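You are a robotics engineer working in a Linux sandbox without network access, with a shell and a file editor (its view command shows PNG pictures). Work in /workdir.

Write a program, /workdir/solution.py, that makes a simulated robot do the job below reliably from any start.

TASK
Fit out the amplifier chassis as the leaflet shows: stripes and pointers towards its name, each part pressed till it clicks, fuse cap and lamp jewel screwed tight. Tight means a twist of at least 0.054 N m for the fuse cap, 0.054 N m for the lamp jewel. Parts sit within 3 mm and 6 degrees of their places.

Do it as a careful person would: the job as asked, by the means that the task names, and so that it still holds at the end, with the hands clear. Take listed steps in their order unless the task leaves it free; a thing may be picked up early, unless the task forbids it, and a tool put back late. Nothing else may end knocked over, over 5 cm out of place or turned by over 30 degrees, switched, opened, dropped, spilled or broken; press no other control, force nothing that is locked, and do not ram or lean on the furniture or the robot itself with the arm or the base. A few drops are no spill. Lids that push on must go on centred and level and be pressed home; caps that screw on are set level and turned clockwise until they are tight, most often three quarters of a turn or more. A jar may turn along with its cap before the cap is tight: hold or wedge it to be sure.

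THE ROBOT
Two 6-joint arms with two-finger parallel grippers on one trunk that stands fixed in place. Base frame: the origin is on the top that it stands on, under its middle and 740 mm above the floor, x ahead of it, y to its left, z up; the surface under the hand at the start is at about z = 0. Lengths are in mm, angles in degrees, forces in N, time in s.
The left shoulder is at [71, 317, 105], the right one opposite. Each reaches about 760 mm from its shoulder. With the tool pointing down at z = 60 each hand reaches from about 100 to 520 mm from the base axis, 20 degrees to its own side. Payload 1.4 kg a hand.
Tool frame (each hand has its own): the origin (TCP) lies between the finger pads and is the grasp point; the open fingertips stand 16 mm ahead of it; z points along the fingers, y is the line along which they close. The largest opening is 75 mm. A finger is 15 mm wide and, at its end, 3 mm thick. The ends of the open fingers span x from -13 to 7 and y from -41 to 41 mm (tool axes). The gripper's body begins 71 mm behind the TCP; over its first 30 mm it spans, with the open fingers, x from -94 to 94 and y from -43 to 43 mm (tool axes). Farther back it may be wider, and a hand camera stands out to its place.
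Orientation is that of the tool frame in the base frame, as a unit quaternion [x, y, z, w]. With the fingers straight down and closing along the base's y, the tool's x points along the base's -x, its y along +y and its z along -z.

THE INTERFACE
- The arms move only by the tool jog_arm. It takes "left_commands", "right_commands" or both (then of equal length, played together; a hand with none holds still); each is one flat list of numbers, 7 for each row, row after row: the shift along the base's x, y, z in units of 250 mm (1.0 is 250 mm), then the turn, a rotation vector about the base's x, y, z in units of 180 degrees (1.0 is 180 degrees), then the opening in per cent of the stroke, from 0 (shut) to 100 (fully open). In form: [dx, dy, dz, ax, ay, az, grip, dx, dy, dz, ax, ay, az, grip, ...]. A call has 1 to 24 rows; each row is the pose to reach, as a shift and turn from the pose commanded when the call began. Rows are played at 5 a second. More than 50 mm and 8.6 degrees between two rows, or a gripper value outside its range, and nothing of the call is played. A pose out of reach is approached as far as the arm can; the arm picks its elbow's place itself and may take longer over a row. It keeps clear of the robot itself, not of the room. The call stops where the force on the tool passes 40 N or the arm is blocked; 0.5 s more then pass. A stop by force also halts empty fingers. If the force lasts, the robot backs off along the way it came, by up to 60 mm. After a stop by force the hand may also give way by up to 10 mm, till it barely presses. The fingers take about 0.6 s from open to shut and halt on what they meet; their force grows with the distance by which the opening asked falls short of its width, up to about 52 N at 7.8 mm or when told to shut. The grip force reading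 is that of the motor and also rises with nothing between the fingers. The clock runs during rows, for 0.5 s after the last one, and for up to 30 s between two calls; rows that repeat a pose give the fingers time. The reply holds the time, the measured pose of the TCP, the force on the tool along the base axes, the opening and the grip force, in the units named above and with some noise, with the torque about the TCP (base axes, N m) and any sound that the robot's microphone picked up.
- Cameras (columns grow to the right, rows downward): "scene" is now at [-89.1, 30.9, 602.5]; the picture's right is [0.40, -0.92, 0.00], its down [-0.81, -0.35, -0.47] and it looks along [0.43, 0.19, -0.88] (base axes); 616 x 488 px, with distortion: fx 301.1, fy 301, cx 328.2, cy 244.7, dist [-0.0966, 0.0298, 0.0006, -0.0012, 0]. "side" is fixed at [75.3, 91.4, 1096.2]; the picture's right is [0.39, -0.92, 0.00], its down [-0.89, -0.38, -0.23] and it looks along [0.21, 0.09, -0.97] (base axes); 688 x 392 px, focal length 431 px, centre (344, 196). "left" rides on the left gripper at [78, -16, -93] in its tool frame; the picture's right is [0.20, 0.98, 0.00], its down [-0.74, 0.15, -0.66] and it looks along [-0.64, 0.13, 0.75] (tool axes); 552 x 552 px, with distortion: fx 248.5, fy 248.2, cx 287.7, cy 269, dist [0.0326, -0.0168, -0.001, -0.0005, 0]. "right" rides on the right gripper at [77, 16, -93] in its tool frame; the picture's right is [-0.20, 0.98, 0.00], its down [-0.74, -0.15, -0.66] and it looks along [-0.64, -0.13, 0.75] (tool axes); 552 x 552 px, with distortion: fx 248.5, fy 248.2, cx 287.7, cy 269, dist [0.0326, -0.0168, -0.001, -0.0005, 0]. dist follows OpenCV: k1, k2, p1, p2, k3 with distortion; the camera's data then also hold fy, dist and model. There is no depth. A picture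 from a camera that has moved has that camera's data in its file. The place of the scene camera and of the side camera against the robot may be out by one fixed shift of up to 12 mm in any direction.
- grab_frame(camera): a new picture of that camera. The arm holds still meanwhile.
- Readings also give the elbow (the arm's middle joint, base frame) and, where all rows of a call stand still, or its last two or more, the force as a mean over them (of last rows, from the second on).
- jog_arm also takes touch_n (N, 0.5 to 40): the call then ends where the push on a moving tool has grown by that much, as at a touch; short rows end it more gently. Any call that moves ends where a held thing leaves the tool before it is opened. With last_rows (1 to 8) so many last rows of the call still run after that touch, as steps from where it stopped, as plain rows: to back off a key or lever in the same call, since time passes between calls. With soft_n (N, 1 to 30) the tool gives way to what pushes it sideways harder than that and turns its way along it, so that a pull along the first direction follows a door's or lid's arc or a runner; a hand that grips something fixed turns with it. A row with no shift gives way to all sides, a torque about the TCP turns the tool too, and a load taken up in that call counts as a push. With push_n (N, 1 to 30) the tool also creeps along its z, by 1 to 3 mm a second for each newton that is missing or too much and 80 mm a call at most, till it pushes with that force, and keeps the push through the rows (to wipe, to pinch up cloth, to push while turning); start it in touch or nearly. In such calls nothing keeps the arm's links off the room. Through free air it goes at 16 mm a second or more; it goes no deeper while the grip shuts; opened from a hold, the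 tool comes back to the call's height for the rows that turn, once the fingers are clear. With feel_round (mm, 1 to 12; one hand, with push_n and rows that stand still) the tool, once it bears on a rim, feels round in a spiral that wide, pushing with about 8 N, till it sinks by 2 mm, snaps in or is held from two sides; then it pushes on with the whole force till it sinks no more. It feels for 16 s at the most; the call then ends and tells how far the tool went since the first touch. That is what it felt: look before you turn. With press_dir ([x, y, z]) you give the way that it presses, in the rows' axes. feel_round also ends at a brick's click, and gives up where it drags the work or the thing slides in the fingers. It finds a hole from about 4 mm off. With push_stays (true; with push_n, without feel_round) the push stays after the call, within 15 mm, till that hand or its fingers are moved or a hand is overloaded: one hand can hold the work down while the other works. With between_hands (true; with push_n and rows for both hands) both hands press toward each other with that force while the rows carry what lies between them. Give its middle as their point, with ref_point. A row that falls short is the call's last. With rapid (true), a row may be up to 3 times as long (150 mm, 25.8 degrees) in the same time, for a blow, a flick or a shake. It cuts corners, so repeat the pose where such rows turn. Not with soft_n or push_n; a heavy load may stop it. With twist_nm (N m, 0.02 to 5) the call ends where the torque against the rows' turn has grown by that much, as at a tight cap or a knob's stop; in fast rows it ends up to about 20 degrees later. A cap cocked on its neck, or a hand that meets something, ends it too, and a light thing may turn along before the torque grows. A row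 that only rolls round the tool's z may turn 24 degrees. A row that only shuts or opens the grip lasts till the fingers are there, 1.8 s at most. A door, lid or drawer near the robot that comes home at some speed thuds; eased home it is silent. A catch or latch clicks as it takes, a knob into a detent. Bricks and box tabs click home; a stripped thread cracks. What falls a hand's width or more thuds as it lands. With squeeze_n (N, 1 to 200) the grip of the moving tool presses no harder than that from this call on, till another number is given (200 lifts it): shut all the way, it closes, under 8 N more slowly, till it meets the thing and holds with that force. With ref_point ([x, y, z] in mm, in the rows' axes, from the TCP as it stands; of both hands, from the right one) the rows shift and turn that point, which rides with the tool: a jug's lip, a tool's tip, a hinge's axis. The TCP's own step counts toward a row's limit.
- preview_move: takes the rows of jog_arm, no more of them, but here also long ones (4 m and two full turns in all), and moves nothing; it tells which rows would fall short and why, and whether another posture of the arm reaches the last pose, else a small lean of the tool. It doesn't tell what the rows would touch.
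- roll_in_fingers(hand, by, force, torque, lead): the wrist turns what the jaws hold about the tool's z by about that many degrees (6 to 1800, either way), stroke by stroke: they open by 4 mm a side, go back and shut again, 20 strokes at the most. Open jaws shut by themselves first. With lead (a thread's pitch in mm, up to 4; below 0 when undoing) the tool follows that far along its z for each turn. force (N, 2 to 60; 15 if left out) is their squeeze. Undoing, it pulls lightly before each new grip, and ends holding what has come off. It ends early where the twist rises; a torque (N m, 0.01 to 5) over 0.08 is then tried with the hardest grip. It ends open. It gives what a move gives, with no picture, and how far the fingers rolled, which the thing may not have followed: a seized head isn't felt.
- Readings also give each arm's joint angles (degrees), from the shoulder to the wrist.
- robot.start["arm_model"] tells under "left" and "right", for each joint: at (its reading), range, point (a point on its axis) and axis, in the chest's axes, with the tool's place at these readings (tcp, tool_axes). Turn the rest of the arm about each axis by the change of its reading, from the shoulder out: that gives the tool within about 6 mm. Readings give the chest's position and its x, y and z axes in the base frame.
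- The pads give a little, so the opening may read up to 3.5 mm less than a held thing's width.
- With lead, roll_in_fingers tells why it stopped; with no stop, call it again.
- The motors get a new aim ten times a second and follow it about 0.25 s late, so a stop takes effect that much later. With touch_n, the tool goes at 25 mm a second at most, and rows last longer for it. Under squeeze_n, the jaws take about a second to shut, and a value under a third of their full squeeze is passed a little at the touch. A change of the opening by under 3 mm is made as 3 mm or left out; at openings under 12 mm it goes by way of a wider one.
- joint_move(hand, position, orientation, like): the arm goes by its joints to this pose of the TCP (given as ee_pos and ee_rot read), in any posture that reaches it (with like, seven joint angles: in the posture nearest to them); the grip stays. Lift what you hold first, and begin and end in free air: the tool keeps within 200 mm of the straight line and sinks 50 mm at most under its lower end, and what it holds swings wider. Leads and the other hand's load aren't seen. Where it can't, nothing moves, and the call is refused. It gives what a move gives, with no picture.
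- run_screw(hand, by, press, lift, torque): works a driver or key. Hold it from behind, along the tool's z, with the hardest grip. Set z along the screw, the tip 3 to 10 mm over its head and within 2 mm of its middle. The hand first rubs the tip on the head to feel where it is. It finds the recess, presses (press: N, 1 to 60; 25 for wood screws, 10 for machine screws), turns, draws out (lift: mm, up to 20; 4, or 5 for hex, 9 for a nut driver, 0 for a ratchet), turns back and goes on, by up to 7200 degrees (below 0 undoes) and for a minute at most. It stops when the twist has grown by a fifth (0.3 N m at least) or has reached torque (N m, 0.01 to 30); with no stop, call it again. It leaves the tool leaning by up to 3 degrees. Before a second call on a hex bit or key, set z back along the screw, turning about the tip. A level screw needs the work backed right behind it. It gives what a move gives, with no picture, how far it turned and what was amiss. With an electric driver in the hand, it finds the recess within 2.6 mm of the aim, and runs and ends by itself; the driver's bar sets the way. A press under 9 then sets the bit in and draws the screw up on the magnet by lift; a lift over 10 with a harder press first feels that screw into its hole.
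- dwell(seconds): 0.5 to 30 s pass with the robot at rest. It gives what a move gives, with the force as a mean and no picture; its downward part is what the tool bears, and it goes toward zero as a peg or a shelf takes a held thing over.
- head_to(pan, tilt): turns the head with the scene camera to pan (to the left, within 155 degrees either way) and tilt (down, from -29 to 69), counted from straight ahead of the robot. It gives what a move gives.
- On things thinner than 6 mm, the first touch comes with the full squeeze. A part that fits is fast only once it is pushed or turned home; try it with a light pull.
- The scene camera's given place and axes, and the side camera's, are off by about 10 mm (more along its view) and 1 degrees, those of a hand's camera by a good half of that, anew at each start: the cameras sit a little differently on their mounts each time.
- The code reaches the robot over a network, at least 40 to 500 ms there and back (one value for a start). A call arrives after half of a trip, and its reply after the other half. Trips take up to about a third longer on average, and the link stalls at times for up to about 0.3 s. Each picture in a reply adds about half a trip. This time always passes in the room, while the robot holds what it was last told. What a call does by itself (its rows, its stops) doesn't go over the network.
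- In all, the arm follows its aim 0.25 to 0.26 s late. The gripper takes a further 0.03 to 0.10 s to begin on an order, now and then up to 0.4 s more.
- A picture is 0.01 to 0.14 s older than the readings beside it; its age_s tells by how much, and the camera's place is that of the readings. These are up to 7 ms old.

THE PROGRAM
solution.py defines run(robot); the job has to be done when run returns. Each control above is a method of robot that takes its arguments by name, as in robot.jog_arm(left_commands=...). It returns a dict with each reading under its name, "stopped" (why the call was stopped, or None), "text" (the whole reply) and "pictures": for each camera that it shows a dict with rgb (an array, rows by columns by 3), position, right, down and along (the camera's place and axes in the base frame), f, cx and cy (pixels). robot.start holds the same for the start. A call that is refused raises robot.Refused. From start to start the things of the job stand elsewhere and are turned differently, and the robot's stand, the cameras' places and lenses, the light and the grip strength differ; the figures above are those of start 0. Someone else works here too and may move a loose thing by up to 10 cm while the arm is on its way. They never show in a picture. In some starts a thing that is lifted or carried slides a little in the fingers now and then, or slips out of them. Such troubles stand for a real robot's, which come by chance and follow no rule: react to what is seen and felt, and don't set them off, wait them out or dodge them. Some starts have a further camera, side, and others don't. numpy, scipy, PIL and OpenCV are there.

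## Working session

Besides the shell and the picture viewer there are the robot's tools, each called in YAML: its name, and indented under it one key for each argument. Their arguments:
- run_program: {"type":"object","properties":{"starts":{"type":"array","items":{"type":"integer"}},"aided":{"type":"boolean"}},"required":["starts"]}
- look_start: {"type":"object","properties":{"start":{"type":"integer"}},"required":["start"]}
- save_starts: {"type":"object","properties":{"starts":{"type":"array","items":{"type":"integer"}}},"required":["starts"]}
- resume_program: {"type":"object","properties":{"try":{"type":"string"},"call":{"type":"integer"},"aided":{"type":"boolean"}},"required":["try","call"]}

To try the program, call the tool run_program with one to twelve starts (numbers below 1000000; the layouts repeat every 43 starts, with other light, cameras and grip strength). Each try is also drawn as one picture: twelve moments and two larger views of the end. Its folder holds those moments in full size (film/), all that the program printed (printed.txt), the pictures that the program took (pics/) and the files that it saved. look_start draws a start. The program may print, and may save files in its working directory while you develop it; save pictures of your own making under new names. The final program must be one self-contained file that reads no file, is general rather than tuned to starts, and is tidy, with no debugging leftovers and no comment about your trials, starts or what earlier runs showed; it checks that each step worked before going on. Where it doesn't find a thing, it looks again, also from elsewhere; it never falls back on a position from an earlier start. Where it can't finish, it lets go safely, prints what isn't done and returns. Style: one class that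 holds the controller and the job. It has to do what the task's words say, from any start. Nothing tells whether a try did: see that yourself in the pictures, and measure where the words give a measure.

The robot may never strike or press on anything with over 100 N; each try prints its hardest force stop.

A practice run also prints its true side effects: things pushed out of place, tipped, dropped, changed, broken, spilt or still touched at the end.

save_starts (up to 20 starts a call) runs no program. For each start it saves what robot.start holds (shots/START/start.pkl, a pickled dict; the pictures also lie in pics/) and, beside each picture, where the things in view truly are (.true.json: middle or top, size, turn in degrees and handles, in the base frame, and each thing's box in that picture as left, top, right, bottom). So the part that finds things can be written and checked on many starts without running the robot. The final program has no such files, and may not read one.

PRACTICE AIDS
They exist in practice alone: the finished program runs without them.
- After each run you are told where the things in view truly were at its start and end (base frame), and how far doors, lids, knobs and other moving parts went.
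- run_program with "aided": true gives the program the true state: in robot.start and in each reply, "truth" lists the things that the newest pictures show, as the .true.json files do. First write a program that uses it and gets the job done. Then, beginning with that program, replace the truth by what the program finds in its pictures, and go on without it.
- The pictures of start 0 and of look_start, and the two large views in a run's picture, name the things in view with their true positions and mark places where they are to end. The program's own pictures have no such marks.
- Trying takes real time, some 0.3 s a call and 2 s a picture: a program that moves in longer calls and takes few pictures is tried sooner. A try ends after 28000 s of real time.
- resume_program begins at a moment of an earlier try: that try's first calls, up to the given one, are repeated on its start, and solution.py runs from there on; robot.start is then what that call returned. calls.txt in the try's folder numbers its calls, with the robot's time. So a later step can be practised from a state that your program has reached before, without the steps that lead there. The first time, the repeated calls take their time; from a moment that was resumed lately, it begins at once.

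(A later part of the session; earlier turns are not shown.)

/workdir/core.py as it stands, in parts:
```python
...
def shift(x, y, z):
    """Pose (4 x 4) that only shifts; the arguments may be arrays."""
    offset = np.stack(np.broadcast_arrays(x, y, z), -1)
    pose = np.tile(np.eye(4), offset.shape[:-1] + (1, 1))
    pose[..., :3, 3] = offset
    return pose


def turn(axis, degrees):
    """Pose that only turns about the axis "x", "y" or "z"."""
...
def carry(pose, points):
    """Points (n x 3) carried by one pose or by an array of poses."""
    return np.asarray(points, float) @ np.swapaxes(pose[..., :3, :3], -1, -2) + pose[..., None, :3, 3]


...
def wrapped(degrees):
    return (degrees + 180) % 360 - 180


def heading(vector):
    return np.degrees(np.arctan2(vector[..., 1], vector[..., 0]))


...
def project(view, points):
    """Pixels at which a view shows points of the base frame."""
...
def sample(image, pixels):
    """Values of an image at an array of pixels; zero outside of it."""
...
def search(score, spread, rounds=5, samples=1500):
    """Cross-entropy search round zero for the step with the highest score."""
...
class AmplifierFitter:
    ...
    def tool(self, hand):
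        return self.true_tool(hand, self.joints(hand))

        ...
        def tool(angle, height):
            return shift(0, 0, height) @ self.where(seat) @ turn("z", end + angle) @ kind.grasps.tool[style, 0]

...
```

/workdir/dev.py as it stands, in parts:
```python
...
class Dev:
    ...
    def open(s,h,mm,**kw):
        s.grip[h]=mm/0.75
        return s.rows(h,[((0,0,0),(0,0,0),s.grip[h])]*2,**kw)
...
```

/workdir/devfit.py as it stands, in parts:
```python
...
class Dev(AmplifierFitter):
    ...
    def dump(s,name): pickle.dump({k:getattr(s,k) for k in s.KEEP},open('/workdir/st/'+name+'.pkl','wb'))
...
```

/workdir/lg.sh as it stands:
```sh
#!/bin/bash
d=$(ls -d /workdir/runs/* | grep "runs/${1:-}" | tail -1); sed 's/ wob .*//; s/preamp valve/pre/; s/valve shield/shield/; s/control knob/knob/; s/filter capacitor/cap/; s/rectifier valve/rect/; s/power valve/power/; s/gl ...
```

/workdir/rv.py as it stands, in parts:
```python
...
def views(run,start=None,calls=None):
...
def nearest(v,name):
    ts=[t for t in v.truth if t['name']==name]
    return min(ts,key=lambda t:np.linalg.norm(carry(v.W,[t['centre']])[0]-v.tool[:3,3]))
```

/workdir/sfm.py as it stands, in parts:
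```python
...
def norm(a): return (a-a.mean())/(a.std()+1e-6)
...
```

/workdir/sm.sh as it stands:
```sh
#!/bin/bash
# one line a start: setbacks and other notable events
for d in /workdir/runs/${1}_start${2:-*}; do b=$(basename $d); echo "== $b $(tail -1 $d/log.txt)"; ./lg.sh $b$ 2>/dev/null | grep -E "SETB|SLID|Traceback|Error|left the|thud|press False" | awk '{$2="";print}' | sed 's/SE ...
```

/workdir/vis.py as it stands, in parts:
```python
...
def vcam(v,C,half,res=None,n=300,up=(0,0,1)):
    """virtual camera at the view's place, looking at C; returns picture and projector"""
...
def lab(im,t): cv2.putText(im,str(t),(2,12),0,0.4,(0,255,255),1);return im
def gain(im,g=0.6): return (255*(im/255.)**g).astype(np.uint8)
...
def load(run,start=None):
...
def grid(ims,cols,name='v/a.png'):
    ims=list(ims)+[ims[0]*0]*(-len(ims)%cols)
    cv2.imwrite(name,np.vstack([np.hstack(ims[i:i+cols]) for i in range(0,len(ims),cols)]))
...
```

```bash
cd /workdir; cat rv.py | head -60; cat t36.py; for s in 11 18 20 28 32 42; do echo == $s; W=150 ./lg.sh "035_start$s\$" | awk '/seat 14/{f=1} f' | grep -E "PICK|opening|held|SETB" | cut -c1-130; done
```

```text
"""offline access to the views of a job run"""
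from vis import *
import devjob,glob
from devjob import rundir,restored,f1
def views(run,start=None,calls=None):
    d=rundir(run,start);out=[]
    grabs=[int(l.split()[0]) for l in open(d+'/calls.txt') if 'grab_frame' in l]
    pics=sorted((f for f in glob.glob(d+'/pics/*.png') if int(f.split('/')[-1].split('_')[0])),key=lambda f:int(f.split('/')[-1].split('_')[0]))
    name=dict(zip(grabs[::-1],pics[::-1]))
    for w in pickle.load(open(d+'/views.pkl','rb')):
        if calls is not None and w['call'] not in calls: continue
        v=SimpleNamespace(**w);v.rgb=np.ascontiguousarray(cv2.imread(name[v.call])[...,::-1]).astype(np.float32)
        v.grey=v.rgb.mean(2);v.free=np.ones(v.grey.shape,np.float32);v.gradients=gradients(v.rgb)
        c=v.places[0][:3,3];v.W=v.places[0]@shift(-(290 if c[0]<315 else 340),-round(c[1]/50)*50,-50)
        AmplifierFitter.mask_gripper(SimpleNamespace(finger_lines=lambda h,o:AmplifierFitter.finger_lines(None,h,o)),v)
        out.append(v)
    return out
def state(run,v,start=None):
    cks=sorted(int(f.split('ck')[-1][:-4]) for f in glob.glob(rundir(run,start)+'/ck*.pkl'))
    A=restored(run,max([c for c in cks if c<=v.call] or cks[:1]),None,start);A.places=list(v.places);A.truth=v.truth
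    for p,(n,pose,sunk) in zip(A.parts,v.parts): p.pose=pose;p.sunk=sunk
    return A
def nearest(v,name):
    ts=[t for t in v.truth if t['name']==name]
    return min(ts,key=lambda t:np.linalg.norm(carry(v.W,[t['centre']])[0]-v.tool[:3,3]))
from rv import *
import sys
V=[v for v in pickle.load(open('held.pkl','rb')) if v.name==sys.argv[1]]
k=make_kind(sys.argv[1],KINDS[sys.argv[1]]);ims=[]
for v in V[::max(1,len(V)//18)][:18]:
    im,pr=vcam(v,carry(v.true,[(0,0,k.height/2)])[0],k.height*0.5,n=240);im=gain(im,0.7)
    e=carry(inverse(v.true),[v.pose[:3,3]])[0];dots(im,pr(carry(v.true,body_outline(k,e)[0][::2])))
    ims.append(lab(im,f'{v.tag} az{heading(-e):.0f}'))
grid(ims,6)
== 11
 958 2481s PICK left knob at [0 -230.1 -44.3] yaw -5.6 | err [0 -0.1 0.7] T -5 tilt 0 foot -45
 975 2526s opening 24.1
 979 2537s held knob at [-69.3 -31.9 38.2] yaw 35.8 | err [0.7 0.1 0.2] T -7 tilt 0 foot 38 sup 0.53 0.48 apart 0.3 marks 4
 979 2537s SETBACK the stripe of a knob does not show
 984 2554s held knob at [-168.9 -149.5 -26.1] yaw -79.7 tilt 0.5 | err [1 -0.4 -0.1] T -86 tilt 1 foot -26 sup 0.40 0.36 apart 0.4
 989 2569s held knob at [-168.2 -150 -46.2] yaw -79.6 tilt 0.3 | err [0.8 0 -0.2] T -86 tilt 0 foot -46 sup 0.45 0.40 apart 0.2 ma
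 996 2582s PICK left knob at [-168.4 -150.8 -50] yaw -83.7 | err [0.6 -0.8 0] T -86 tilt 0 foot -50
1009 2610s opening 20.3
1013 2621s held knob at [-70.4 -35.3 38.2] yaw 0 tilt 0.5 | err [-0.4 -0.4 0.2] T -41 tilt 0 foot 38 sup 0.15 0.26 apart 5.7 SLID 
1013 2621s SETBACK the stripe of a knob does not show
1018 2639s held knob at [40.3 260.1 -20.8] yaw 60.5 tilt 0.3 | err [0.2 0 0.2] T -4 tilt 0 foot -21 sup 0.27 0.28 apart 1.9 marks 
1021 2646s held knob at [39.9 260.8 -41.6] yaw 60.5 | err [-0.1 0.8 0.4] T -5 tilt 0 foot -42 sup 0.30 0.26 apart 0.3 marks 0
1028 2659s PICK left knob at [0.3 -310.1 -44.3] yaw -5.6 | err [0.3 -0.1 0.7] T -6 tilt 0 foot -45
1045 2705s opening 25.9
1050 2720s held knob at [-68.5 -30.6 38.7] yaw 2.1 tilt 0.3 | err [0.5 -0.6 -1.3] T -2 tilt 1 foot 40 sup 0.51 0.49 apart 1.6 mark
1053 2728s held knob at [-68.6 -31.3 19.1] yaw 1.1 tilt 0.3 | err [0.4 -0.2 -0.9] T -4 tilt 1 foot 20 sup 0.56 0.52 apart 1.6 mark
1062 2751s PICK left knob at [41.3 260.6 -44.9] yaw -4.8 | err [0.3 -0.4 0.1] T -5 tilt 0 foot -45
1075 2787s opening 24.1
1081 2806s held knob at [-67.2 -78.1 40] yaw 0.1 tilt 0.5 | err [0.7 -0.1 -1] T -40 tilt 1 foot 40 sup 0.44 0.39 apart 2.1 marks 4
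1081 2806s SETBACK the stripe of a knob does not show
1086 2822s held knob at [-40.4 249.9 -20.7] yaw 120.4 tilt 0.4 | err [-1.3 -0.1 -0.7] T 81 tilt 1 foot -20 sup 0.37 0.31 apart 3.1
1089 2829s held knob at [-39.9 249.5 -41.6] yaw 120.3 tilt 0.2 | err [-0.9 0.5 -0.6] T 80 tilt 1 foot -41 sup 0.42 0.41 apart 2.4 
1096 2842s PICK left knob at [-38.4 251.1 -44.9] yaw 80.4 | err [-0.4 0.1 0.1] T 80 tilt 0 foot -45
1108 2873s opening 19.9
1113 2890s held knob at [-68.4 -77.9 38.8] yaw -0.2 tilt 0.2 | err [-0.4 -0.8 0.8] T 1 tilt 0 foot 38 sup 0.36 0.36 apart 1.8 mark
1116 2897s held knob at [-68.1 -77.8 18.6] yaw -0.3 | err [-0.1 -0.8 1.6] T 1 tilt 0 foot 17 sup 0.42 0.39 apart 2.2 marks 3
1124 2918s PICK left knob at [0.5 -389.9 -44.3] yaw -2.2 | err [0.5 0.1 0.7] T -1 tilt 0 foot -45
1142 2966s opening 23.8
1147 2982s held knob at [-68.8 -123.4 27] yaw -12.1 tilt 0.5 | err [0.1 -0.4 0] T -14 tilt 0 foot 27 sup 0.58 0.53 apart 0.4 marks
1151 2993s held knob at [-67.5 -123.7 19.1] yaw 0.5 tilt 0.4 | err [-0.6 -0.6 -0.9] T -2 tilt 0 foot 19 sup 0.56 0.51 apart 0.5 ma
1158 3013s held knob at [-68.2 -123.8 18.7] yaw 0.3 tilt 0.5 | err [-0.3 0.3 -0.3] T -3 tilt 1 foot 19 sup 0.52 0.48 apart 0.4 mar
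== 18
 780 1841s PICK left knob at [-0.1 -231.3 -44.4] yaw -5.1 | err [-0.1 -1.3 0.6] T -5 tilt 0 foot -45
 793 1872s opening 20.2
 797 1883s held knob at [-69.2 -36.9 37.1] yaw 15.1 tilt 0.7 | err [0.8 -1.7 -0.9] T -14 tilt 1 foot 38 sup 0.17 0.36 apart 6.6 SL
 797 1883s SETBACK the stripe of a knob does not show
 802 1899s held knob at [-159.6 -219.6 -25.6] yaw 89.7 tilt 0.2 | err [1.3 0.4 -1.6] T 76 tilt 1 foot -25 sup 0.38 0.32 apart 0.3 
 806 1909s held knob at [-160.6 -220.4 -46.1] yaw 89.7 | err [1.4 0.6 -1.1] T 76 tilt 1 foot -45 sup 0.39 0.34 apart 0.5 marks 0
 813 1920s PICK left knob at [-162.2 -221.3 -49.9] yaw 76.3 | err [0.8 -0.3 0.1] T 76 tilt 0 foot -50
 825 1949s opening 19.7
 829 1960s held knob at [-69.9 -32.5 38.6] yaw -0.3 | err [0.1 -0.5 -0.4] T -1 tilt 0 foot 38 sup 0.46 0.42 apart 0.1 marks 3
 832 1966s held knob at [-69.2 -32.7 19.7] yaw 86.1 tilt 0.2 | err [-0.2 -0.7 0.7] T 0 tilt 0 foot 19 sup 0.42 0.40 apart 0.2 mark
 833 1970s SETBACK the left arm fell short: out of reach, approached as far as the arm can: row 11 (row 11: joint 6 at its end (1 
 839 1988s held knob at [-39.9 259.7 -21.2] yaw 149.9 tilt 0.2 | err [0.1 -0.3 0.8] T 64 tilt 0 foot -22 sup 0.44 0.40 apart 0.3 m
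 843 1998s held knob at [-39.8 260.2 -41] yaw 149.7 | err [0.2 0.2 0] T 64 tilt 0 foot -41 sup 0.47 0.42 apart 0.2 marks 0
 850 2010s PICK left knob at [-38.8 259.6 -44.9] yaw 65.1 | err [0.2 0.6 0.1] T 63 tilt 0 foot -45
 861 2033s opening 19.9
 865 2046s held knob at [-68.8 -32.4 39.2] yaw 0.1 tilt 0.2 | err [0.2 0.6 0.2] T 10 tilt 0 foot 39 sup 0.44 0.40 apart 1.1 marks 
 869 2056s held knob at [-68.8 -33.2 19.1] yaw 0 tilt 0.2 | err [1.2 0.8 1.1] T 10 tilt 0 foot 18 sup 0.46 0.41 apart 1.2 marks 0
 878 2078s PICK left knob at [-0.2 -311.4 -44.3] yaw -6.3 | err [-0.2 -1.4 0.7] T -6 tilt 0 foot -45
 889 2103s opening 19.9
 893 2114s held knob at [-69.5 -78.1 38.4] yaw 0.3 tilt 0.4 | err [0.4 -0.1 0.4] T 0 tilt 0 foot 38 sup 0.58 0.53 apart 0.6 marks 
 896 2120s held knob at [-68.6 -79.1 19.6] yaw 0.2 tilt 0.2 | err [0.4 -0.1 0.6] T -1 tilt 0 foot 19 sup 0.62 0.57 apart 0.5 marks
 904 2140s PICK right knob at [-0.2 -391.4 -44.2] yaw -4.7 | err [-0.2 -1.4 0.8] T -1 tilt 0 foot -45
 917 2175s opening 23.9
 920 2183s held knob at [-70.3 -124.2 32.1] yaw 0.1 tilt 0.4 | err [1.7 -2.2 0.1] T 18 tilt 1 foot 32 sup 0.30 0.29 apart 5.7 mark
 924 2193s held knob at [-72.7 -121.2 19.9] yaw 0 tilt 0.3 | err [-0.7 0.7 -0.1] T 18 tilt 1 foot 20 sup 0.19 0.28 apart 5.7 SLID 
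 924 2193s SETBACK the stripe of a knob does not show
 928 2202s held knob at [-159.1 -259.8 -25.4] yaw 19.7 | err [-1.1 1.2 -0.4] T 37 tilt 2 foot -25 sup 0.39 0.34 apart 0.2 marks 0
 931 2209s held knob at [-160 -260.3 -45.5] yaw 20.1 tilt 0.3 | err [-0.9 1.7 -0.5] T 38 tilt 1 foot -45 sup 0.33 0.28 apart 0.1 m
 943 2232s PICK left knob at [-158.6 -259.6 -50] yaw 37.6 | err [0.4 0.4 0] T 38 tilt 0 foot -50
 956 2266s opening 23.9
 960 2277s held knob at [-69.9 -123.5 39.4] yaw 11.3 tilt 0.3 | err [3.2 -0.5 -1.6] T 12 tilt 1 foot 40 sup 0.61 0.84 apart 3.8 ma
 963 2283s held knob at [-70.2 -123.7 18.9] yaw -0.4 tilt 0.3 | err [3.8 -0.7 -1.1] T 1 tilt 0 foot 20 sup 0.57 0.75 apart 3.8 mar
 969 2298s held knob at [-69.8 -123.4 18.9] yaw -0.2 tilt 0.4 | err [3.3 -1.5 -1.1] T 1 tilt 0 foot 20 sup 0.59 0.76 apart 3.8 mar
== 20
 821 1820s PICK right knob at [-0.3 -230.4 -44.3] yaw -5.5 | err [-0.3 -0.4 0.7] T -5 tilt 0 foot -45
 828 1837s SETBACK a knob is not where it was
 844 1864s PICK right knob at [-0.5 -310.3 -44.3] yaw -5.8 | err [-0.5 -0.3 0.7] T -6 tilt 0 foot -45
 855 1890s opening 20.2
 858 1897s held knob at [-67.1 -38.2 38.6] yaw -156 tilt 2 | err [0.8 -0.9 0.6] T 6 tilt 1 foot 38 sup 0.15 0.33 apart 10.6 SLID [
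 858 1897s SETBACK the stripe of a knob does not show
 861 1904s held knob at [-29.9 -219.9 -22.2] yaw 9.5 | err [0.1 -0.9 -0.2] T 15 tilt 1 foot -23 sup 0.39 0.34 apart 0.2 marks 0
 864 1911s held knob at [-29.8 -219.9 -41.9] yaw 9.4 tilt 0.2 | err [0.2 -0.9 0.1] T 15 tilt 1 foot -42 sup 0.40 0.35 apart 0.4 ma
 871 1920s PICK right knob at [54.1 -231.6 -44.5] yaw -4.2 | err [0.1 0.4 0.5] T -5 tilt 0 foot -45
 883 1947s opening 23.8
 888 1961s held knob at [-70.2 -32.5 39.2] yaw 0.7 | err [-0.2 -0.5 0.2] T -3 tilt 0 foot 39 sup 0.74 0.69 apart 0.5 marks 3
 892 1970s held knob at [-69 -31.9 18.5] yaw 0.4 tilt 0.4 | err [0 0 0.5] T -3 tilt 0 foot 18 sup 0.76 0.71 apart 0.5 marks 2
 900 1988s PICK right knob at [-29.3 -218.9 -45] yaw 16 | err [0.7 0.1 0] T 15 tilt 0 foot -45
 916 2024s opening 19.9
 919 2030s held knob at [-70.2 -78.6 39.3] yaw -2 | err [1.8 -0.6 0.3] T -5 tilt 0 foot 39 sup 0.92 0.89 apart 2.4 marks 4
 922 2036s held knob at [-69.4 -79 19.6] yaw -1.1 | err [1.6 -1 0.6] T -3 tilt 0 foot 19 sup 0.88 0.83 apart 2.7 marks 4
 931 2056s PICK right knob at [-0.3 -390.3 -44.4] yaw -2.1 | err [-0.3 -0.3 0.6] T -1 tilt 0 foot -45
 942 2079s opening 19.3
 946 2090s held knob at [-68.8 -125 38.9] yaw 72.8 tilt 0.3 | err [0.2 0.1 -0.1] T 72 tilt 0 foot 39 sup 0.42 0.38 apart 0.3 marks
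 949 2097s held knob at [-69.7 -123.8 18.4] yaw -47.9 | err [0.3 0.2 0.4] T 0 tilt 0 foot 18 sup 0.37 0.36 apart 2 marks 6
 949 2097s SETBACK the stripe of a knob does not show
 953 2107s held knob at [-80.2 -269.9 -22.3] yaw 59.7 tilt 0.2 | err [-0.2 0.1 0.7] T 59 tilt 0 foot -23 sup 0.43 0.38 apart 0.4 m
 956 2113s held knob at [-80.1 -269.8 -41.7] yaw 59.8 tilt 0.2 | err [-0.1 0.3 0.3] T 59 tilt 0 foot -42 sup 0.43 0.38 apart 0.2 m
 963 2123s PICK right knob at [-79.5 -269.4 -45] yaw 59 | err [-0.5 0.6 0] T 59 tilt 0 foot -45
 978 2157s opening 24
 982 2167s held knob at [-69.7 -124.1 38.1] yaw -0.1 | err [0.3 -0.1 -0.9] T 7 tilt 1 foot 39 sup 0.52 0.48 apart 1.4 marks 3
 986 2177s held knob at [-70.6 -125.3 18.5] yaw 0 tilt 0.3 | err [0.5 -0.3 -0.5] T 7 tilt 1 foot 19 sup 0.45 0.42 apart 1.4 marks 
== 28
1011 2166s PICK left knob at [-1.8 -230.2 -44.1] yaw -4.4 | err [-1.8 -0.2 0.9] T -5 tilt 0 foot -45
1028 2204s opening 19.9
1033 2218s held knob at [-70.9 -32.9 37.9] yaw 0.1 tilt 0.4 | err [-0.9 -1 0.9] T -4 tilt 1 foot 37 sup 0.55 0.50 apart 2.2 marks 
1037 2227s held knob at [-70.7 -32.9 18.4] yaw 0.3 tilt 0.3 | err [-0.7 -0.9 1.4] T -4 tilt 0 foot 17 sup 0.56 0.49 apart 2 marks 
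1045 2244s PICK right knob at [-1.9 -309.9 -44.1] yaw -5.5 | err [-1.9 0.2 0.9] T -6 tilt 0 foot -45
1059 2280s opening 24.2
1063 2290s held knob at [-70.2 -78.2 38.6] yaw 0 tilt 0.2 | err [-0.2 0.8 -1.4] T 19 tilt 1 foot 39 sup 0.48 0.41 apart 1.3 marks 
1066 2296s held knob at [-70.2 -78.1 17.7] yaw 0.1 | err [-0.2 0.9 -1.3] T 19 tilt 1 foot 18 sup 0.51 0.44 apart 1.3 marks 8
1076 2318s PICK right knob at [-1.8 -389.6 -44] yaw -1.8 | err [-1.8 0.5 1] T -1 tilt 0 foot -45
1081 2330s SETBACK a knob stands otherwise than it seemed
1081 2330s PICK right knob at [0.5 -390.2 -45] yaw -40.8 | err [0.5 -0.2 0] T -1 tilt 0 foot -45
1087 2344s SETBACK a knob stands otherwise than it seemed
1087 2344s PICK right knob at [0.4 -390 -45] yaw -1.9 | err [0.4 0 0] T -1 tilt 0 foot -45
1097 2365s opening 19.9
1101 2376s held knob at [-70.6 -124.3 39] yaw 0.1 | err [0.4 -0.3 1] T 7 tilt 1 foot 38 sup 0.40 0.41 apart 0.9 marks 5
1104 2382s held knob at [-69.9 -123.9 19.3] yaw 0.3 tilt 0.3 | err [0.1 0 1.3] T 7 tilt 1 foot 18 sup 0.43 0.42 apart 1 marks 5
== 32
 911 2059s PICK right knob at [-0.2 -230 -44.4] yaw -6.2 | err [-0.2 0 0.6] T -5 tilt 0 foot -45
 922 2085s opening 20.1
 926 2095s held knob at [-69.5 -32.6 39.3] yaw -0.1 tilt 0.2 | err [-0.5 1.4 0.3] T 9 tilt 1 foot 38 sup 0.54 0.48 apart 1.7 marks
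 929 2101s held knob at [-69.6 -31.8 19.8] yaw 16.5 | err [-0.6 1.2 0.8] T 9 tilt 1 foot 19 sup 0.58 0.50 apart 1.8 marks 4
 930 2104s SETBACK the right arm fell short: out of reach, approached as far as the arm can: row 3 (row 3: joint 6 at its end (1 i
 937 2123s held knob at [-169.9 -149.5 -26] yaw 170.8 tilt 0.2 | err [0.2 -0.5 1] T 164 tilt 1 foot -27 sup 0.37 0.31 apart 2.8 ma
 940 2130s held knob at [-168.4 -150.9 -45.7] yaw 170.3 tilt 0.2 | err [0.6 -0.9 0.3] T 163 tilt 1 foot -47 sup 0.45 0.38 apart 1.
 947 2140s PICK right knob at [0.5 -310.6 -44.3] yaw -6.7 | err [0.5 -0.6 0.7] T -6 tilt 0 foot -45
 960 2171s opening 20.1
 965 2185s held knob at [-70 -32 40.1] yaw 7.4 tilt 0.3 | err [0 0 0.1] T 4 tilt 0 foot 39 sup 0.74 0.70 apart 0.3 marks 4
 968 2192s held knob at [-70.5 -31.6 19.1] yaw 0.1 | err [-0.4 0.4 0.1] T -3 tilt 0 foot 18 sup 0.74 0.71 apart 0.3 marks 2
 977 2214s PICK right knob at [-169 -147.6 -50] yaw 166.3 | err [0 0.4 0] T 164 tilt 0 foot -50
 990 2245s opening 19.5
 996 2263s held knob at [-70 -77.5 39.2] yaw -150.1 | err [0 -0.5 0.2] T -4 tilt 0 foot 39 sup 0.63 0.57 apart 0.8 marks 5
 996 2263s SETBACK the stripe of a knob does not show
 999 2270s held knob at [-170 -169.6 -25.4] yaw 10.9 | err [1 -0.6 -0.4] T 7 tilt 0 foot -25 sup 0.40 0.35 apart 0.5 marks 2
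1002 2277s held knob at [-170.4 -170.7 -45.6] yaw 10.7 tilt 0.3 | err [0.7 -0.7 -0.6] T 7 tilt 0 foot -45 sup 0.38 0.33 apart 0.6 
1009 2287s PICK right knob at [-168.2 -168.7 -50] yaw 7.2 | err [0.8 -0.7 0] T 7 tilt 0 foot -50
1025 2325s opening 19.5
1030 2338s held knob at [-70 -78.1 39] yaw 0.1 tilt 0.3 | err [0.1 0.8 0] T 2 tilt 1 foot 39 sup 0.54 0.49 apart 0.3 marks 8
1035 2351s held knob at [-68.4 -76.1 19.8] yaw -0.6 tilt 0.4 | err [-0.4 0.9 -0.2] T 2 tilt 1 foot 20 sup 0.59 0.55 apart 0.3 mark
1044 2372s PICK right knob at [0.8 -391.1 -44.6] yaw -2 | err [0.8 -1.1 0.4] T -1 tilt 0 foot -45
1057 2404s opening 20.1
1062 2418s held knob at [-69.9 -124.3 39.2] yaw -0.2 | err [0.1 -1.3 1.2] T 48 tilt 1 foot 38 sup 0.37 0.37 apart 2.4 marks 3
1062 2418s SETBACK the stripe of a knob does not show
1067 2434s held knob at [-19.6 -329.5 -20.9] yaw -99 tilt 0.2 | err [-0.6 -0.6 1.1] T -50 tilt 1 foot -22 sup 0.40 0.40 apart 2.6 
1070 2440s held knob at [-19.4 -330.2 -40.5] yaw -99 | err [-0.4 -0.2 0.5] T -50 tilt 1 foot -42 sup 0.41 0.35 apart 1.8 marks 0
1077 2451s PICK right knob at [-16.9 -330.2 -44.9] yaw -52.3 | err [1.1 -0.3 0.1] T -52 tilt 0 foot -45
1089 2478s opening 19.5
1093 2488s held knob at [-69.9 -123.7 39.6] yaw -47.8 | err [0.1 0.3 -0.4] T 0 tilt 0 foot 40 sup 0.48 0.43 apart 0.5 marks 6
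1093 2488s SETBACK the stripe of a knob does not show
1096 2496s held knob at [-90 -309.8 -21.3] yaw -69.3 tilt 0.3 | err [0 -0.8 -0.3] T -70 tilt 0 foot -21 sup 0.45 0.41 apart 0.2 ma
1099 2503s held knob at [-90.6 -309.3 -41.5] yaw -69 | err [0.4 -0.3 0.5] T -69 tilt 0 foot -42 sup 0.46 0.41 apart 0.1 marks 0
1106 2513s PICK right knob at [-89.3 -308.5 -45] yaw -69.6 | err [-0.3 -0.5 0] T -69 tilt 0 foot -45
1118 2539s opening 24.1
1122 2550s held knob at [-69.8 -123.8 42.2] yaw -63.1 tilt 0.2 | err [0.2 0.2 1.2] T -19 tilt 0 foot 41 sup 0.33 0.39 apart 4.5 SL
1122 2550s SETBACK the stripe of a knob does not show
1127 2567s held knob at [-21.2 -329.7 -20.5] yaw -129 | err [-0.2 -0.7 0.5] T -148 tilt 0 foot -22 sup 0.57 0.54 apart 0.7 marks 0
1130 2574s held knob at [-19.9 -330 -41.2] yaw -129.5 tilt 0.4 | err [0.2 0.1 0.8] T -148 tilt 0 foot -42 sup 0.60 0.56 apart 0.6 
1137 2584s PICK right knob at [-18.8 -330.4 -45] yaw -148.8 | err [0.2 -0.4 0] T -148 tilt 0 foot -45
1149 2611s opening 19.8
1154 2625s held knob at [-69.3 -124.4 39.8] yaw -0.4 | err [-0.3 0.6 -0.2] T 1 tilt 0 foot 40 sup 0.54 0.51 apart 0.2 marks 4
1157 2631s held knob at [-69.4 -124 19.3] yaw -0.5 tilt 0.2 | err [-0.4 1 0.3] T 2 tilt 0 foot 19 sup 0.60 0.56 apart 0.3 marks 4
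== 42
1009 2650s PICK left knob at [-1.7 -230.8 -44.2] yaw -5 | err [-1.7 0.2 0.8] T -5 tilt 0 foot -45
1024 2688s opening 20
1027 2695s held knob at [-67.9 -31.3 38.8] yaw 0.1 tilt 0.2 | err [0.1 -0.3 -0.2] T 0 tilt 1 foot 39 sup 0.73 0.70 apart 0.7 marks
1030 2703s held knob at [-68.1 -31.7 18.7] yaw 0 tilt 0.2 | err [-0.1 -0.8 -0.3] T 0 tilt 1 foot 19 sup 0.73 0.69 apart 0.6 marks 
1039 2727s PICK right knob at [-2.1 -310.7 -44.3] yaw -5.9 | err [-2.1 -0.7 0.7] T -6 tilt 0 foot -45
1052 2766s opening 19.8
1056 2778s held knob at [-70.6 -77.6 39.5] yaw 0.1 tilt 0.2 | err [0.4 -0.6 0.5] T 1 tilt 0 foot 39 sup 0.82 0.78 apart 0.3 marks 
1059 2785s held knob at [-70 -78 19.2] yaw 0.2 | err [0 0 0.2] T 1 tilt 0 foot 19 sup 0.74 0.70 apart 0.3 marks 5
1068 2810s PICK right knob at [-2.1 -390.7 -44.1] yaw -1.6 | err [-2.1 -0.7 0.9] T -1 tilt 0 foot -45
1079 2836s opening 19.6
1083 2848s held knob at [-69.5 -124.1 39.5] yaw 0.2 | err [0.5 0.9 -0.5] T 2 tilt 0 foot 40 sup 0.45 0.39 apart 0.8 marks 7
1088 2863s held knob at [-69.2 -123.4 18.7] yaw 0.1 tilt 0.2 | err [-0.3 0.6 -0.3] T 2 tilt 0 foot 19 sup 0.51 0.46 apart 0.7 mark
```

```bash
cd /workdir; cat vis.py | head -50; cat > t40.py <<'F'
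from rv import *
import sys
ims=[]
for a in sys.argv[2:]:
    st,calls=a.split(':');st=int(st)
    for v in views(int(sys.argv[1]),st,[int(c) for c in calls.split(',')]):
        t=nearest(v,'control knob');c=carry(v.W,[t['centre']])[0]
        im,pr=vcam(v,c,26,n=320);ims.append(lab(gain(im,0.8),f'{st} {v.call} T{wrapped(t["yaw"]+90):.0f} op{v.opening}'))
grid(ims,4)
F
python3 t40.py 35 28:1056,1063,1066,1081,1094,1101,1104,1087 11:1013,1081 18:797,920
```

```text
from core import *
import pickle,mont
np.set_printoptions(precision=2,suppress=True,linewidth=170)
def vcam(v,C,half,res=None,n=300,up=(0,0,1)):
    """virtual camera at the view's place, looking at C; returns picture and projector"""
    C=np.array(C,float);o=v.pose[:3,3];z=unit(C-o);x=unit(np.cross(z,up));y=np.cross(z,x)
    g=(np.arange(n)-(n-1)/2)*2*half/n
    P=C+g[None,:,None]*x+g[:,None,None]*y
    uv=project(v,P).astype(np.float32);im=cv2.remap(np.ascontiguousarray(v.rgb).astype(np.uint8),uv[...,0],uv[...,1],cv2.INTER_CUBIC)
    D=np.linalg.norm(C-o)
    def pr(X):
        d=np.asarray(X,float)-o;return np.stack([d@x,d@y],-1)/(d@z)[...,None]*D*n/(2*half)+(n-1)/2
    pr.ray=lambda u:(o,unit(C+(u[0]-(n-1)/2)*2*half/n*x+(u[1]-(n-1)/2)*2*half/n*y-o))
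    return np.ascontiguousarray(im[...,::-1]),pr
def dots(im,p,c=(0,255,0)):
    for u in np.reshape(p,(-1,2)):
        if 0<=u[0]<im.shape[1]-1 and 0<=u[1]<im.shape[0]-1: im[int(round(u[1])),int(round(u[0]))]=c
def circ(x,y,z,r,n=40):
    a=np.linspace(0,2*np.pi,n,endpoint=False);return np.c_[x+r*np.cos(a),y+r*np.sin(a),a*0+z]
def box(x0,x1,y0,y1,z0,z1,n=30):
    c=np.array([(x,y,z) for x in(x0,x1) for y in (y0,y1) for z in (z0,z1)],float)
    return np.concatenate([np.linspace(c[i],c[i^b],n) for i in range(8) for b in(1,2,4) if i<i^b])
def lab(im,t): cv2.putText(im,str(t),(2,12),0,0.4,(0,255,255),1);return im
def gain(im,g=0.6): return (255*(im/255.)**g).astype(np.uint8)
def ray(v,u):
    K=np.array([[v.focal[0],0,v.centre[0]],[0,v.focal[1],v.centre[1]],[0,0,1]])
    n=cv2.undistortPointsIter(np.array(u,float).reshape(-1,1,2),K,np.array(v.dist,float),None,None,(3,20,1e-9)).reshape(2)
    return v.pose[:3,3],unit(v.pose[:3,:3]@[*n,1])
def onz(v,u,z):
    o,d=ray(v,u);return o+d*(z-o[2])/d[2]
def load(run,start=None):
    import glob
    d=sorted(glob.glob(f'/workdir/runs/{run:03d}_start{"*" if start is None else start}'))[0]
    D=pickle.load(open(d+'/views.pkl','rb'))
    A=AmplifierFitter(SimpleNamespace(start=pickle.load(open('/workdir/shots/0/start.pkl','rb'))))
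    vars(A).update(D['state'])
    for v in D['views']:
        v.rgb=v.rgb.astype(np.float32);v.grey=v.rgb.mean(2);v.free=v.free.astype(np.float32);v.gradients=gradients(v.rgb)
        if hasattr(v,'hand'): A.place_view(v)
    return A,D['views']
def upright(v): return np.ascontiguousarray(v.rgb[::-1,::-1,::-1]).astype(np.uint8)
def axis_frame(foot,top):
    z=unit(np.array(top,float)-foot);x=unit(np.cross([0.01,1,0.02],z));T=shift(*foot);T[:3,:3]=np.c_[x,np.cross(z,x),z];return T
def side(v,T,H,R=24,res=0.2,lo=-8):
    e=carry(inverse(T),[v.pose[:3,3]])[0];s=unit(np.array([-e[1],e[0],0]))
    z=np.arange(H+12,lo,-res);r=np.arange(-R,R,res)
    P=z[:,None,None]*[0,0,1]+r[None,:,None]*s
    uv=project(v,carry(T,P)).astype(np.float32);im=gain(cv2.remap(v.rgb.astype(np.uint8),uv[...,0],uv[...,1],cv2.INTER_CUBIC))[...,::-1].copy()
    for zz in range(0,int(H)+1,5):
        y=int(round((H+12-zz)/res));cv2.line(im,(0,y),(12 if zz%10 else 6,y),(0,255,0),1)
```

View /workdir/v/a.png

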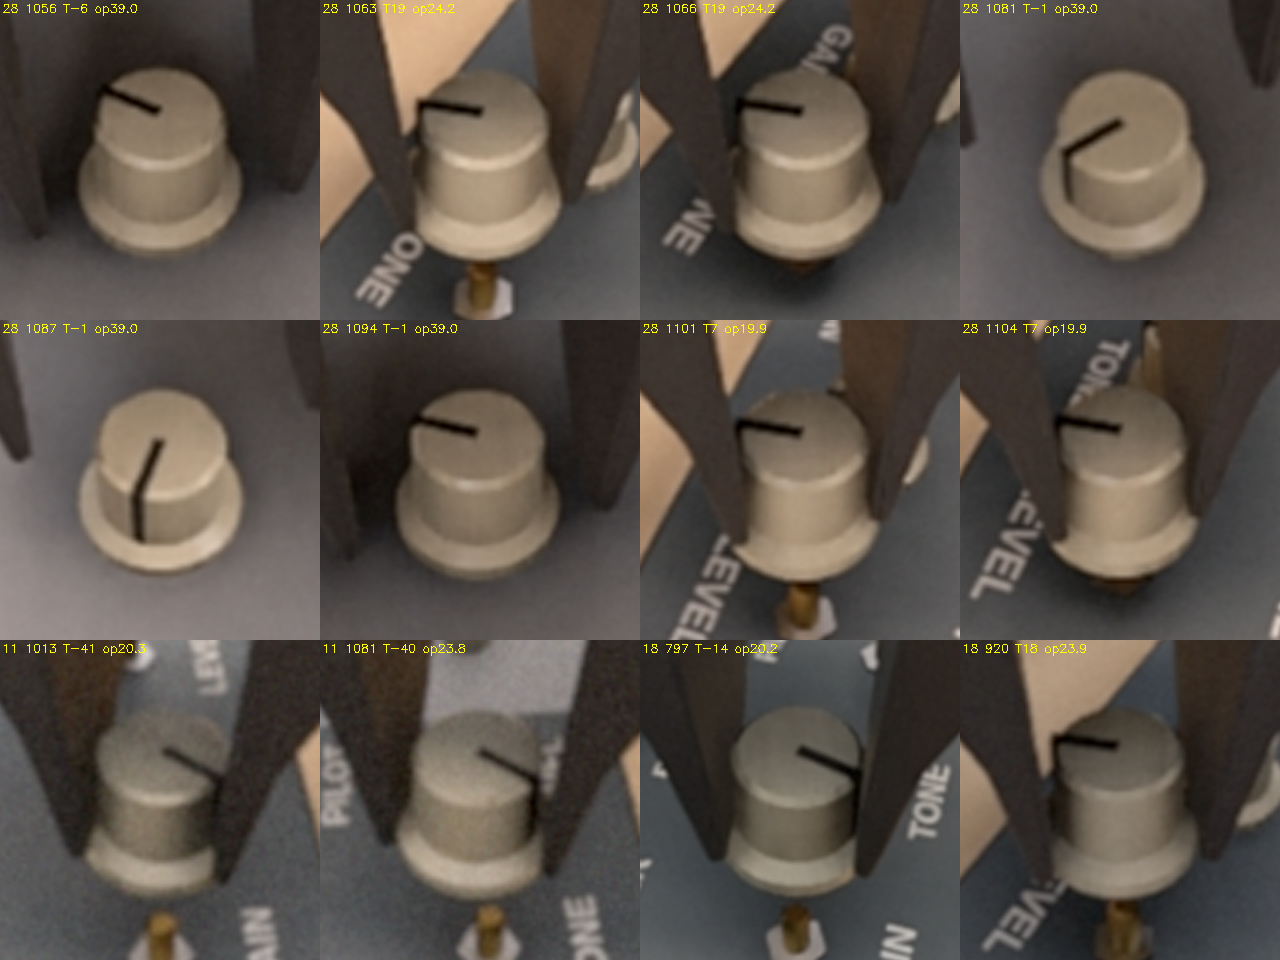

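```bash
cd /workdir; ./sm.sh 035; W=170 ./lg.sh '035_start20$' | awk '$1>=840 && $1<=866'; sed -n 850,860p runs/035_start20/calls.txt | cut -c1-200
```

```text
== 035_start11 1170  3048s done 17 cpu 123
273  rect SLID [15.1 2.6 0 1.9 -10.6 0];293  rect SLID [24.7 4.3 11.6 3.1 -18 0];300  a rect did not stay where it was put;384  rect SLID [-0.3 0.2 -8.2 0.1 0.2 -4.9];979  the stripe of a knob does not show;1013  knob SLID [-1.2 -3.8 -0.3 0.4 -0.1 0];1013  the stripe of a knob does not show;1081  the stripe of a knob does not show;

== 035_start15 1085  2572s done 13 cpu 135
198  rect SLID [0.8 0.5 -1.2 0 0 0];451  the right hand is caught on something;481  the right arm fell short: out of reach, approached as far as the ;515  the right hand is caught on something;532  no free way for the right arm;553  the right hand is caught on something;585  the right hand is caught on something;600  no free way for the right arm;618  the right hand is caught on something;633  no free way for the right arm;655  the right hand is caught on something;1004  the right hand is caught on something;1014  the right hand is caught on something;1085  no hand can bring a jewel to its place;

== 035_start18  980  2327s done 17 cpu 102
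439  a fuse is not where it was;490  a fuse cap is not where it was;797  knob SLID [0.8 -5.2 -1.9 -0.8 -0.1 0];797  the stripe of a knob does not show;833  the left arm fell short: out of reach, approached as far as the a;924  knob SLID [-2.6 3.1 -0.1 0.2 0.2 0];924  the stripe of a knob does not show;

== 035_start20  997  2203s done 17 cpu 110
828  a knob is not where it was;858  knob SLID [3.4 -6.4 -0.7 -1.6 -0.9 0];858  the stripe of a knob does not show;949  the stripe of a knob does not show;

== 035_start28 1116  2411s done 17 cpu 132
242  power SLID [-0.6 0.7 -2.5 0.4 0.2 0];290  a rect stands otherwise than it seemed;299  a rect is not where it was;396  no free way for the left arm;692  a fuse cap is not where it was;1081  a knob stands otherwise than it seemed;1087  a knob stands otherwise than it seemed;

== 035_start32 1169  2662s done 17 cpu 123
340  a rect does not go into its place;930  the right arm fell short: out of reach, approached as far as the ;996  the stripe of a knob does not show;1062  the stripe of a knob does not show;1093  the stripe of a knob does not show;1122  knob SLID [0.3 0.3 3 0.1 -0.2 0];1122  the stripe of a knob does not show;

== 035_start42 1100  2898s done 17 cpu 124
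239  the left hand is caught on something;

 844 1864s match knob at [54.1 -231.6 -44.5] yaw -0.4 | err [0.1 0.4 0.5] T -5 tilt 0 foot -45
 844 1864s m True 0.90 0.64 knob at [54.1 -231.6 -44.5] yaw -4.2 | err [0.1 0.4 0.5] T -5 tilt 0 foot -45 known marks 0
 844 1864s plan knob [54.1 -231.6 -44.5] right cost 10.7 tilt 10 az -70 h 21 yaw 0 final 0.1s
 844 1864s plan knob [-0.5 -310.3 -44.3] right cost 9.5 tilt 0 az -60 h 21 yaw 0 final 0.1s
 844 1864s plan knob [-0.5 -390.4 -44.4] right cost 22.5 tilt 0 az 30 h 21 yaw 340 via [-50 -270 -45] 0.3s
 844 1864s PICK right knob at [-0.5 -310.3 -44.3] yaw -5.8 | err [-0.5 -0.3 0.7] T -6 tilt 0 foot -45
 849 1878s m True 0.82 0.61 knob at [0 -311.3 -44.9] yaw -5.1 | err [0 -1.3 0.1] T -6 tilt 0 foot -45 known marks 0
 852 1884s m True 0.78 0.53 knob at [0.2 -310.8 -45] yaw -4.3 | err [0.2 -0.8 0] T -6 tilt 0 foot -45 known marks 0
 855 1890s opening 20.2
 855 1890s PUT [-70 -32 0] yaw 0
 858 1897s held knob at [-67.1 -38.2 38.6] yaw -156 tilt 2 | err [0.8 -0.9 0.6] T 6 tilt 1 foot 38 sup 0.15 0.33 apart 10.6 SLID [3.4 -6.4 -0.7 -1.6 -0.9 0] marks 4
 858 1897s SETBACK the stripe of a knob does not show
 858 1897s === seat 14 knob cpu 94
 858 1897s PUT [-30 -220 -45] yaw 10
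 861 1904s held knob at [-29.9 -219.9 -22.2] yaw 9.5 | err [0.1 -0.9 -0.2] T 15 tilt 1 foot -23 sup 0.39 0.34 apart 0.2 marks 0
 864 1911s held knob at [-29.8 -219.9 -41.9] yaw 9.4 tilt 0.2 | err [0.2 -0.9 0.1] T 15 tilt 1 foot -42 sup 0.40 0.35 apart 0.4 marks 0
 866 1915s lower [0.7 1 0.6] F [-0.5 0 1.7]
850 1880.5 s jog_arm
851 1883.8 s jog_arm
852 1883.9 s grab_frame
853 1886.7 s jog_arm
854 1888.5 s jog_arm
855 1889.8 s jog_arm
856 1893.4 s jog_arm
857 1896.8 s jog_arm
858 1896.8 s grab_frame
859 1901.1 s jog_arm
860 1904.5 s jog_arm
```

```bash
cd /workdir; python3 t40.py 35 20:852,858,861,946,949,982 32:1054,1062,1122,996,1093,929; cat t34.py
```

```text
# yaw at the last held view of each final put against the truth, and press forces
import re,glob,sys,collections,numpy as np
F=collections.defaultdict(list)
for d in sorted(sum((glob.glob(f'runs/{r}_start*') for r in sys.argv[1:]),[])):
    L=open(d+'/log.txt').read().split('\n');out=[];last=None;az=None;gaps=[]
    for l in L:
        m=re.search(r'plan (.*?) \[.* az (\S+) h (\S+) yaw',l)
        if 'PICK' in l: pass
        m=re.search(r'held (.*?) at .*? yaw (\S+) tilt.*true yaw (\S+)',l)
        if m: last=m;gaps=[]
        m=re.search(r'gap \[(\S+) (\S+) (\S+)\] F \[(\S+) (\S+) (\S+)\]',l)
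        if m: gaps.append([float(x) for x in m.groups()])
        if 'press True' in l and last:
            n=last[1]
            if n!='valve shield': out.append(f'{n[:3]} {float(last[2]):.0f}/{last[3]}')
            g=np.array(gaps);F[n].append((g[:,5].max(),g[:,2].min()))
    print(d[5:],' '.join(out))
for n,v in F.items():
    v=np.array(v);print(n,len(v),'F before click',np.percentile(v[:,0],[0,25,50,75,100]).round(),'lowest gap',np.sort(v[:,1])[:8])
```

View /workdir/v/a.png

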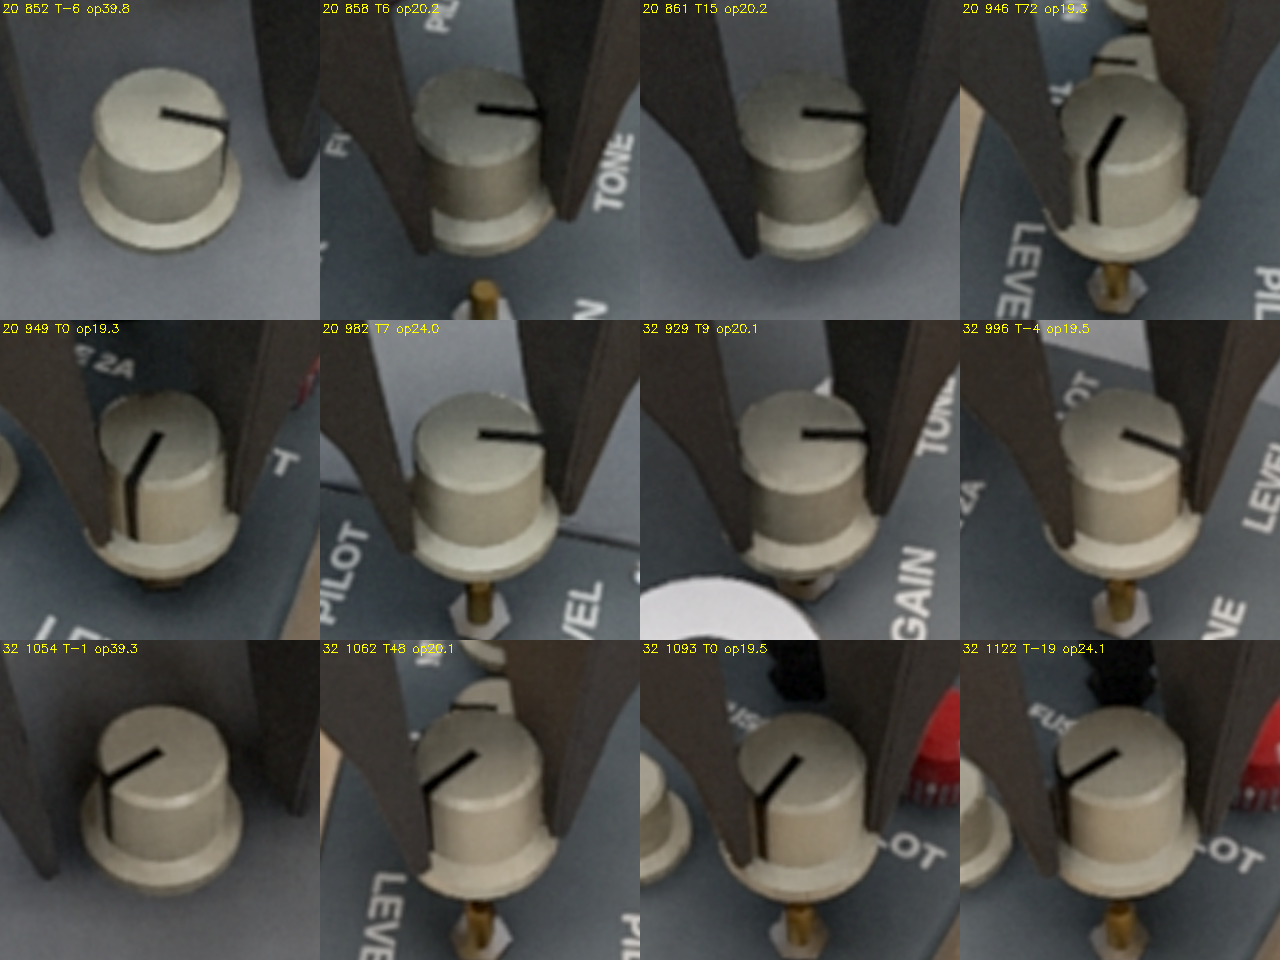

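```bash
cd /workdir; cat ed.py; cat > mkknob.py <<'F'
from rv import *
out=[]
for run in (30,33,35):
  for d in sorted(glob.glob(f'runs/{run:03d}_start*')):
    st=int(d.split('start')[1])
    W=pickle.load(open(d+'/views.pkl','rb'))
    calls=[]
    for w in W:
        c=w['places'][0][:3,3];Wm=w['places'][0]@shift(-(290 if c[0]<315 else 340),-round(c[1]/50)*50,-50)
        for t in w.get('truth') or ():
            if t['name']=='control knob' and t['tilt']<5 and np.linalg.norm(carry(Wm,[t['centre']])[0]-w['pose'][:3,3])<280: calls.append(w['call'])
    calls=set(calls[:6]+calls[-70:])
    for v in views(run,st,calls):
        for t in v.truth:
            c=carry(v.W,[t['centre']])[0];dist=np.linalg.norm(c-v.pose[:3,3])
            if t['name']=='control knob' and t['tilt']<5 and dist<280:
                pose=shift(*c)@shift(0,0,-10)@turn('z',heading(v.W[:3,0])+t['yaw']+90)
                u=project(v,carry(pose,[(0,0,20)]))[0]
                if (u<30).any() or (u>520).any(): continue
                x0,y0=(u-60).clip(0).astype(int)
                w=SimpleNamespace(pose=v.pose,dist=v.dist,focal=v.focal,centre=v.centre-[x0,y0],grey=v.grey[y0:y0+120,x0:x0+120].copy(),free=v.free[y0:y0+120,x0:x0+120].astype(np.float16),tool=v.tool,opening=v.opening,true=pose,tag=f'{run} {st} {v.call}',d=dist,held=np.linalg.norm(c-v.tool[:3,3])<18)
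                out.append(w)
  print(run,len(out))
pickle.dump(out,open('knobs.pkl','wb'))
F
time python3 mkknob.py
```

```text
def sub(p,a,b,n=1):
    p='/workdir/'+p;s=open(p).read();assert a in s,(p,a);open(p,'w').write(s.replace(a,b) if n==0 else s.replace(a,b,n))
def between(p,a,b,new):
    p='/workdir/'+p;s=open(p).read();i=s.index(a);j=s.index(b,i) if b else len(s);open(p,'w').write(s[:i]+new+s[j:])Traceback (most recent call last):
  File "/workdir/mkknob.py", line 6, in <module>
    W=pickle.load(open(d+'/views.pkl','rb'))
                  ~~~~^^^^^^^^^^^^^^^^^^^^^
FileNotFoundError: [Errno 2] No such file or directory: 'runs/030_start1/views.pkl'

real	0m0.643s
user	0m0.706s
sys	0m0.105s
```

```bash
cd /workdir; sed -i "s|    st=int(d.split('start')\[1\])|    st=int(d.split('start')[1])\n    if not os.path.exists(d+'/views.pkl'): continue|; s|^from rv import \*|from rv import *\nimport os|" mkknob.py; time python3 mkknob.py | tail -2
cat > tknob.py <<'F'
from vis import *
import time
V=pickle.load(open('knobs.pkl','rb'));rng=np.random.default_rng(1)
def pointer(pose,view,top=20.3):
    dabs=np.array([(-r,a,top) for a in (0,-0.5,0.5,-1.8,1.8) for r in np.arange(1,9.1)])
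    def score(steps):
        x,y,yaw=steps.T
        px=project(view,carry(pose@shift(x,y,0)@turn('z',yaw),dabs))
        v=np.log(sample(view.grey,px)+15).reshape(len(steps),5,-1)
        return (v[:,3:].min(1)-v[:,:3].mean(1)).clip(-0.1,None).mean(1)-0.004*(x*x+y*y)
    steps=np.array(list(product(np.arange(-4,4.1),np.arange(-4,4.1),range(-180,180,8))))
    best=steps[score(steps).argmax()]
    best=best+search(lambda s:score(best+s),np.array([0.5,0.5,5]),5,400)
    return best,score(best[None])[0]
R=[];t=time.time()
for v in V:
    v.free=v.free.astype(np.float32)
    yaw=rng.uniform(-180,180);pose=v.true@shift(*rng.normal(size=3)*[1.3,1.3,0.8])@turn('z',yaw)
    b,s=pointer(pose,v);R.append((wrapped(b[2]+yaw),s,v.d,v.held,sample(v.free,project(v,carry(v.true,[(0,0,20),(-9,0,20)]))).min()))
R=np.array(R);print(len(R),(time.time()-t)/len(R))
for name,m in (('held',R[:,3]>0),('<150',(R[:,3]==0)&(R[:,2]<150)),('<200',(R[:,2]>=150)&(R[:,2]<200)),('<280',R[:,2]>=200)):
    r=R[m];e=np.abs(r[:,0]);print(name,len(r),'err pct',np.percentile(e,[50,75,90,97]),'bad',(e>8).sum(),'scores good',np.percentile(r[e<8,1],[0,2,10,50]),'bad',np.sort(r[e>8,1])[-8:],'mean',r[e<8,0].mean())
for v,r in zip(V,R):
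    if r[3] and abs(r[0])>3: print(v.tag,r)
F
python3 tknob.py
```

```text
33 573
35 1008
1008 0.029162618139433483
held 204 err pct [0.69 1.24 1.93 2.93] bad 1 scores good [0.54 0.6  0.72 1.15] bad [1.01] mean -0.08775234237242992
<150 125 err pct [0.61 0.88 1.4  2.31] bad 1 scores good [0.58 0.59 0.67 0.97] bad [0.05] mean -0.03913091390633635
<200 294 err pct [  0.85   2.07  66.34 135.54] bad 53 scores good [0.06 0.17 0.54 0.95] bad [0.16 0.18 0.2  0.29 0.32 0.35 0.74 0.88] mean 0.01921447790598275
<280 385 err pct [  1.32   6.06  91.96 147.33] bad 91 scores good [0.01 0.1  0.25 0.72] bad [0.44 0.57 0.6  0.65 0.82 1.04 1.05 1.31] mean -0.032614421406874365
33 8 848 [179.59   1.01 139.25   1.     0.  ]
35 11 1113 [ -3.16   0.64 134.76   1.     1.  ]
35 11 1116 [ -3.35   0.65 135.41   1.     0.82]
35 18 928 [  3.79   0.87 132.07   1.     1.  ]
35 18 931 [  3.27   0.84 131.85   1.     1.  ]
real	0m16.634s
user	0m14.848s
sys	0m1.026s
```

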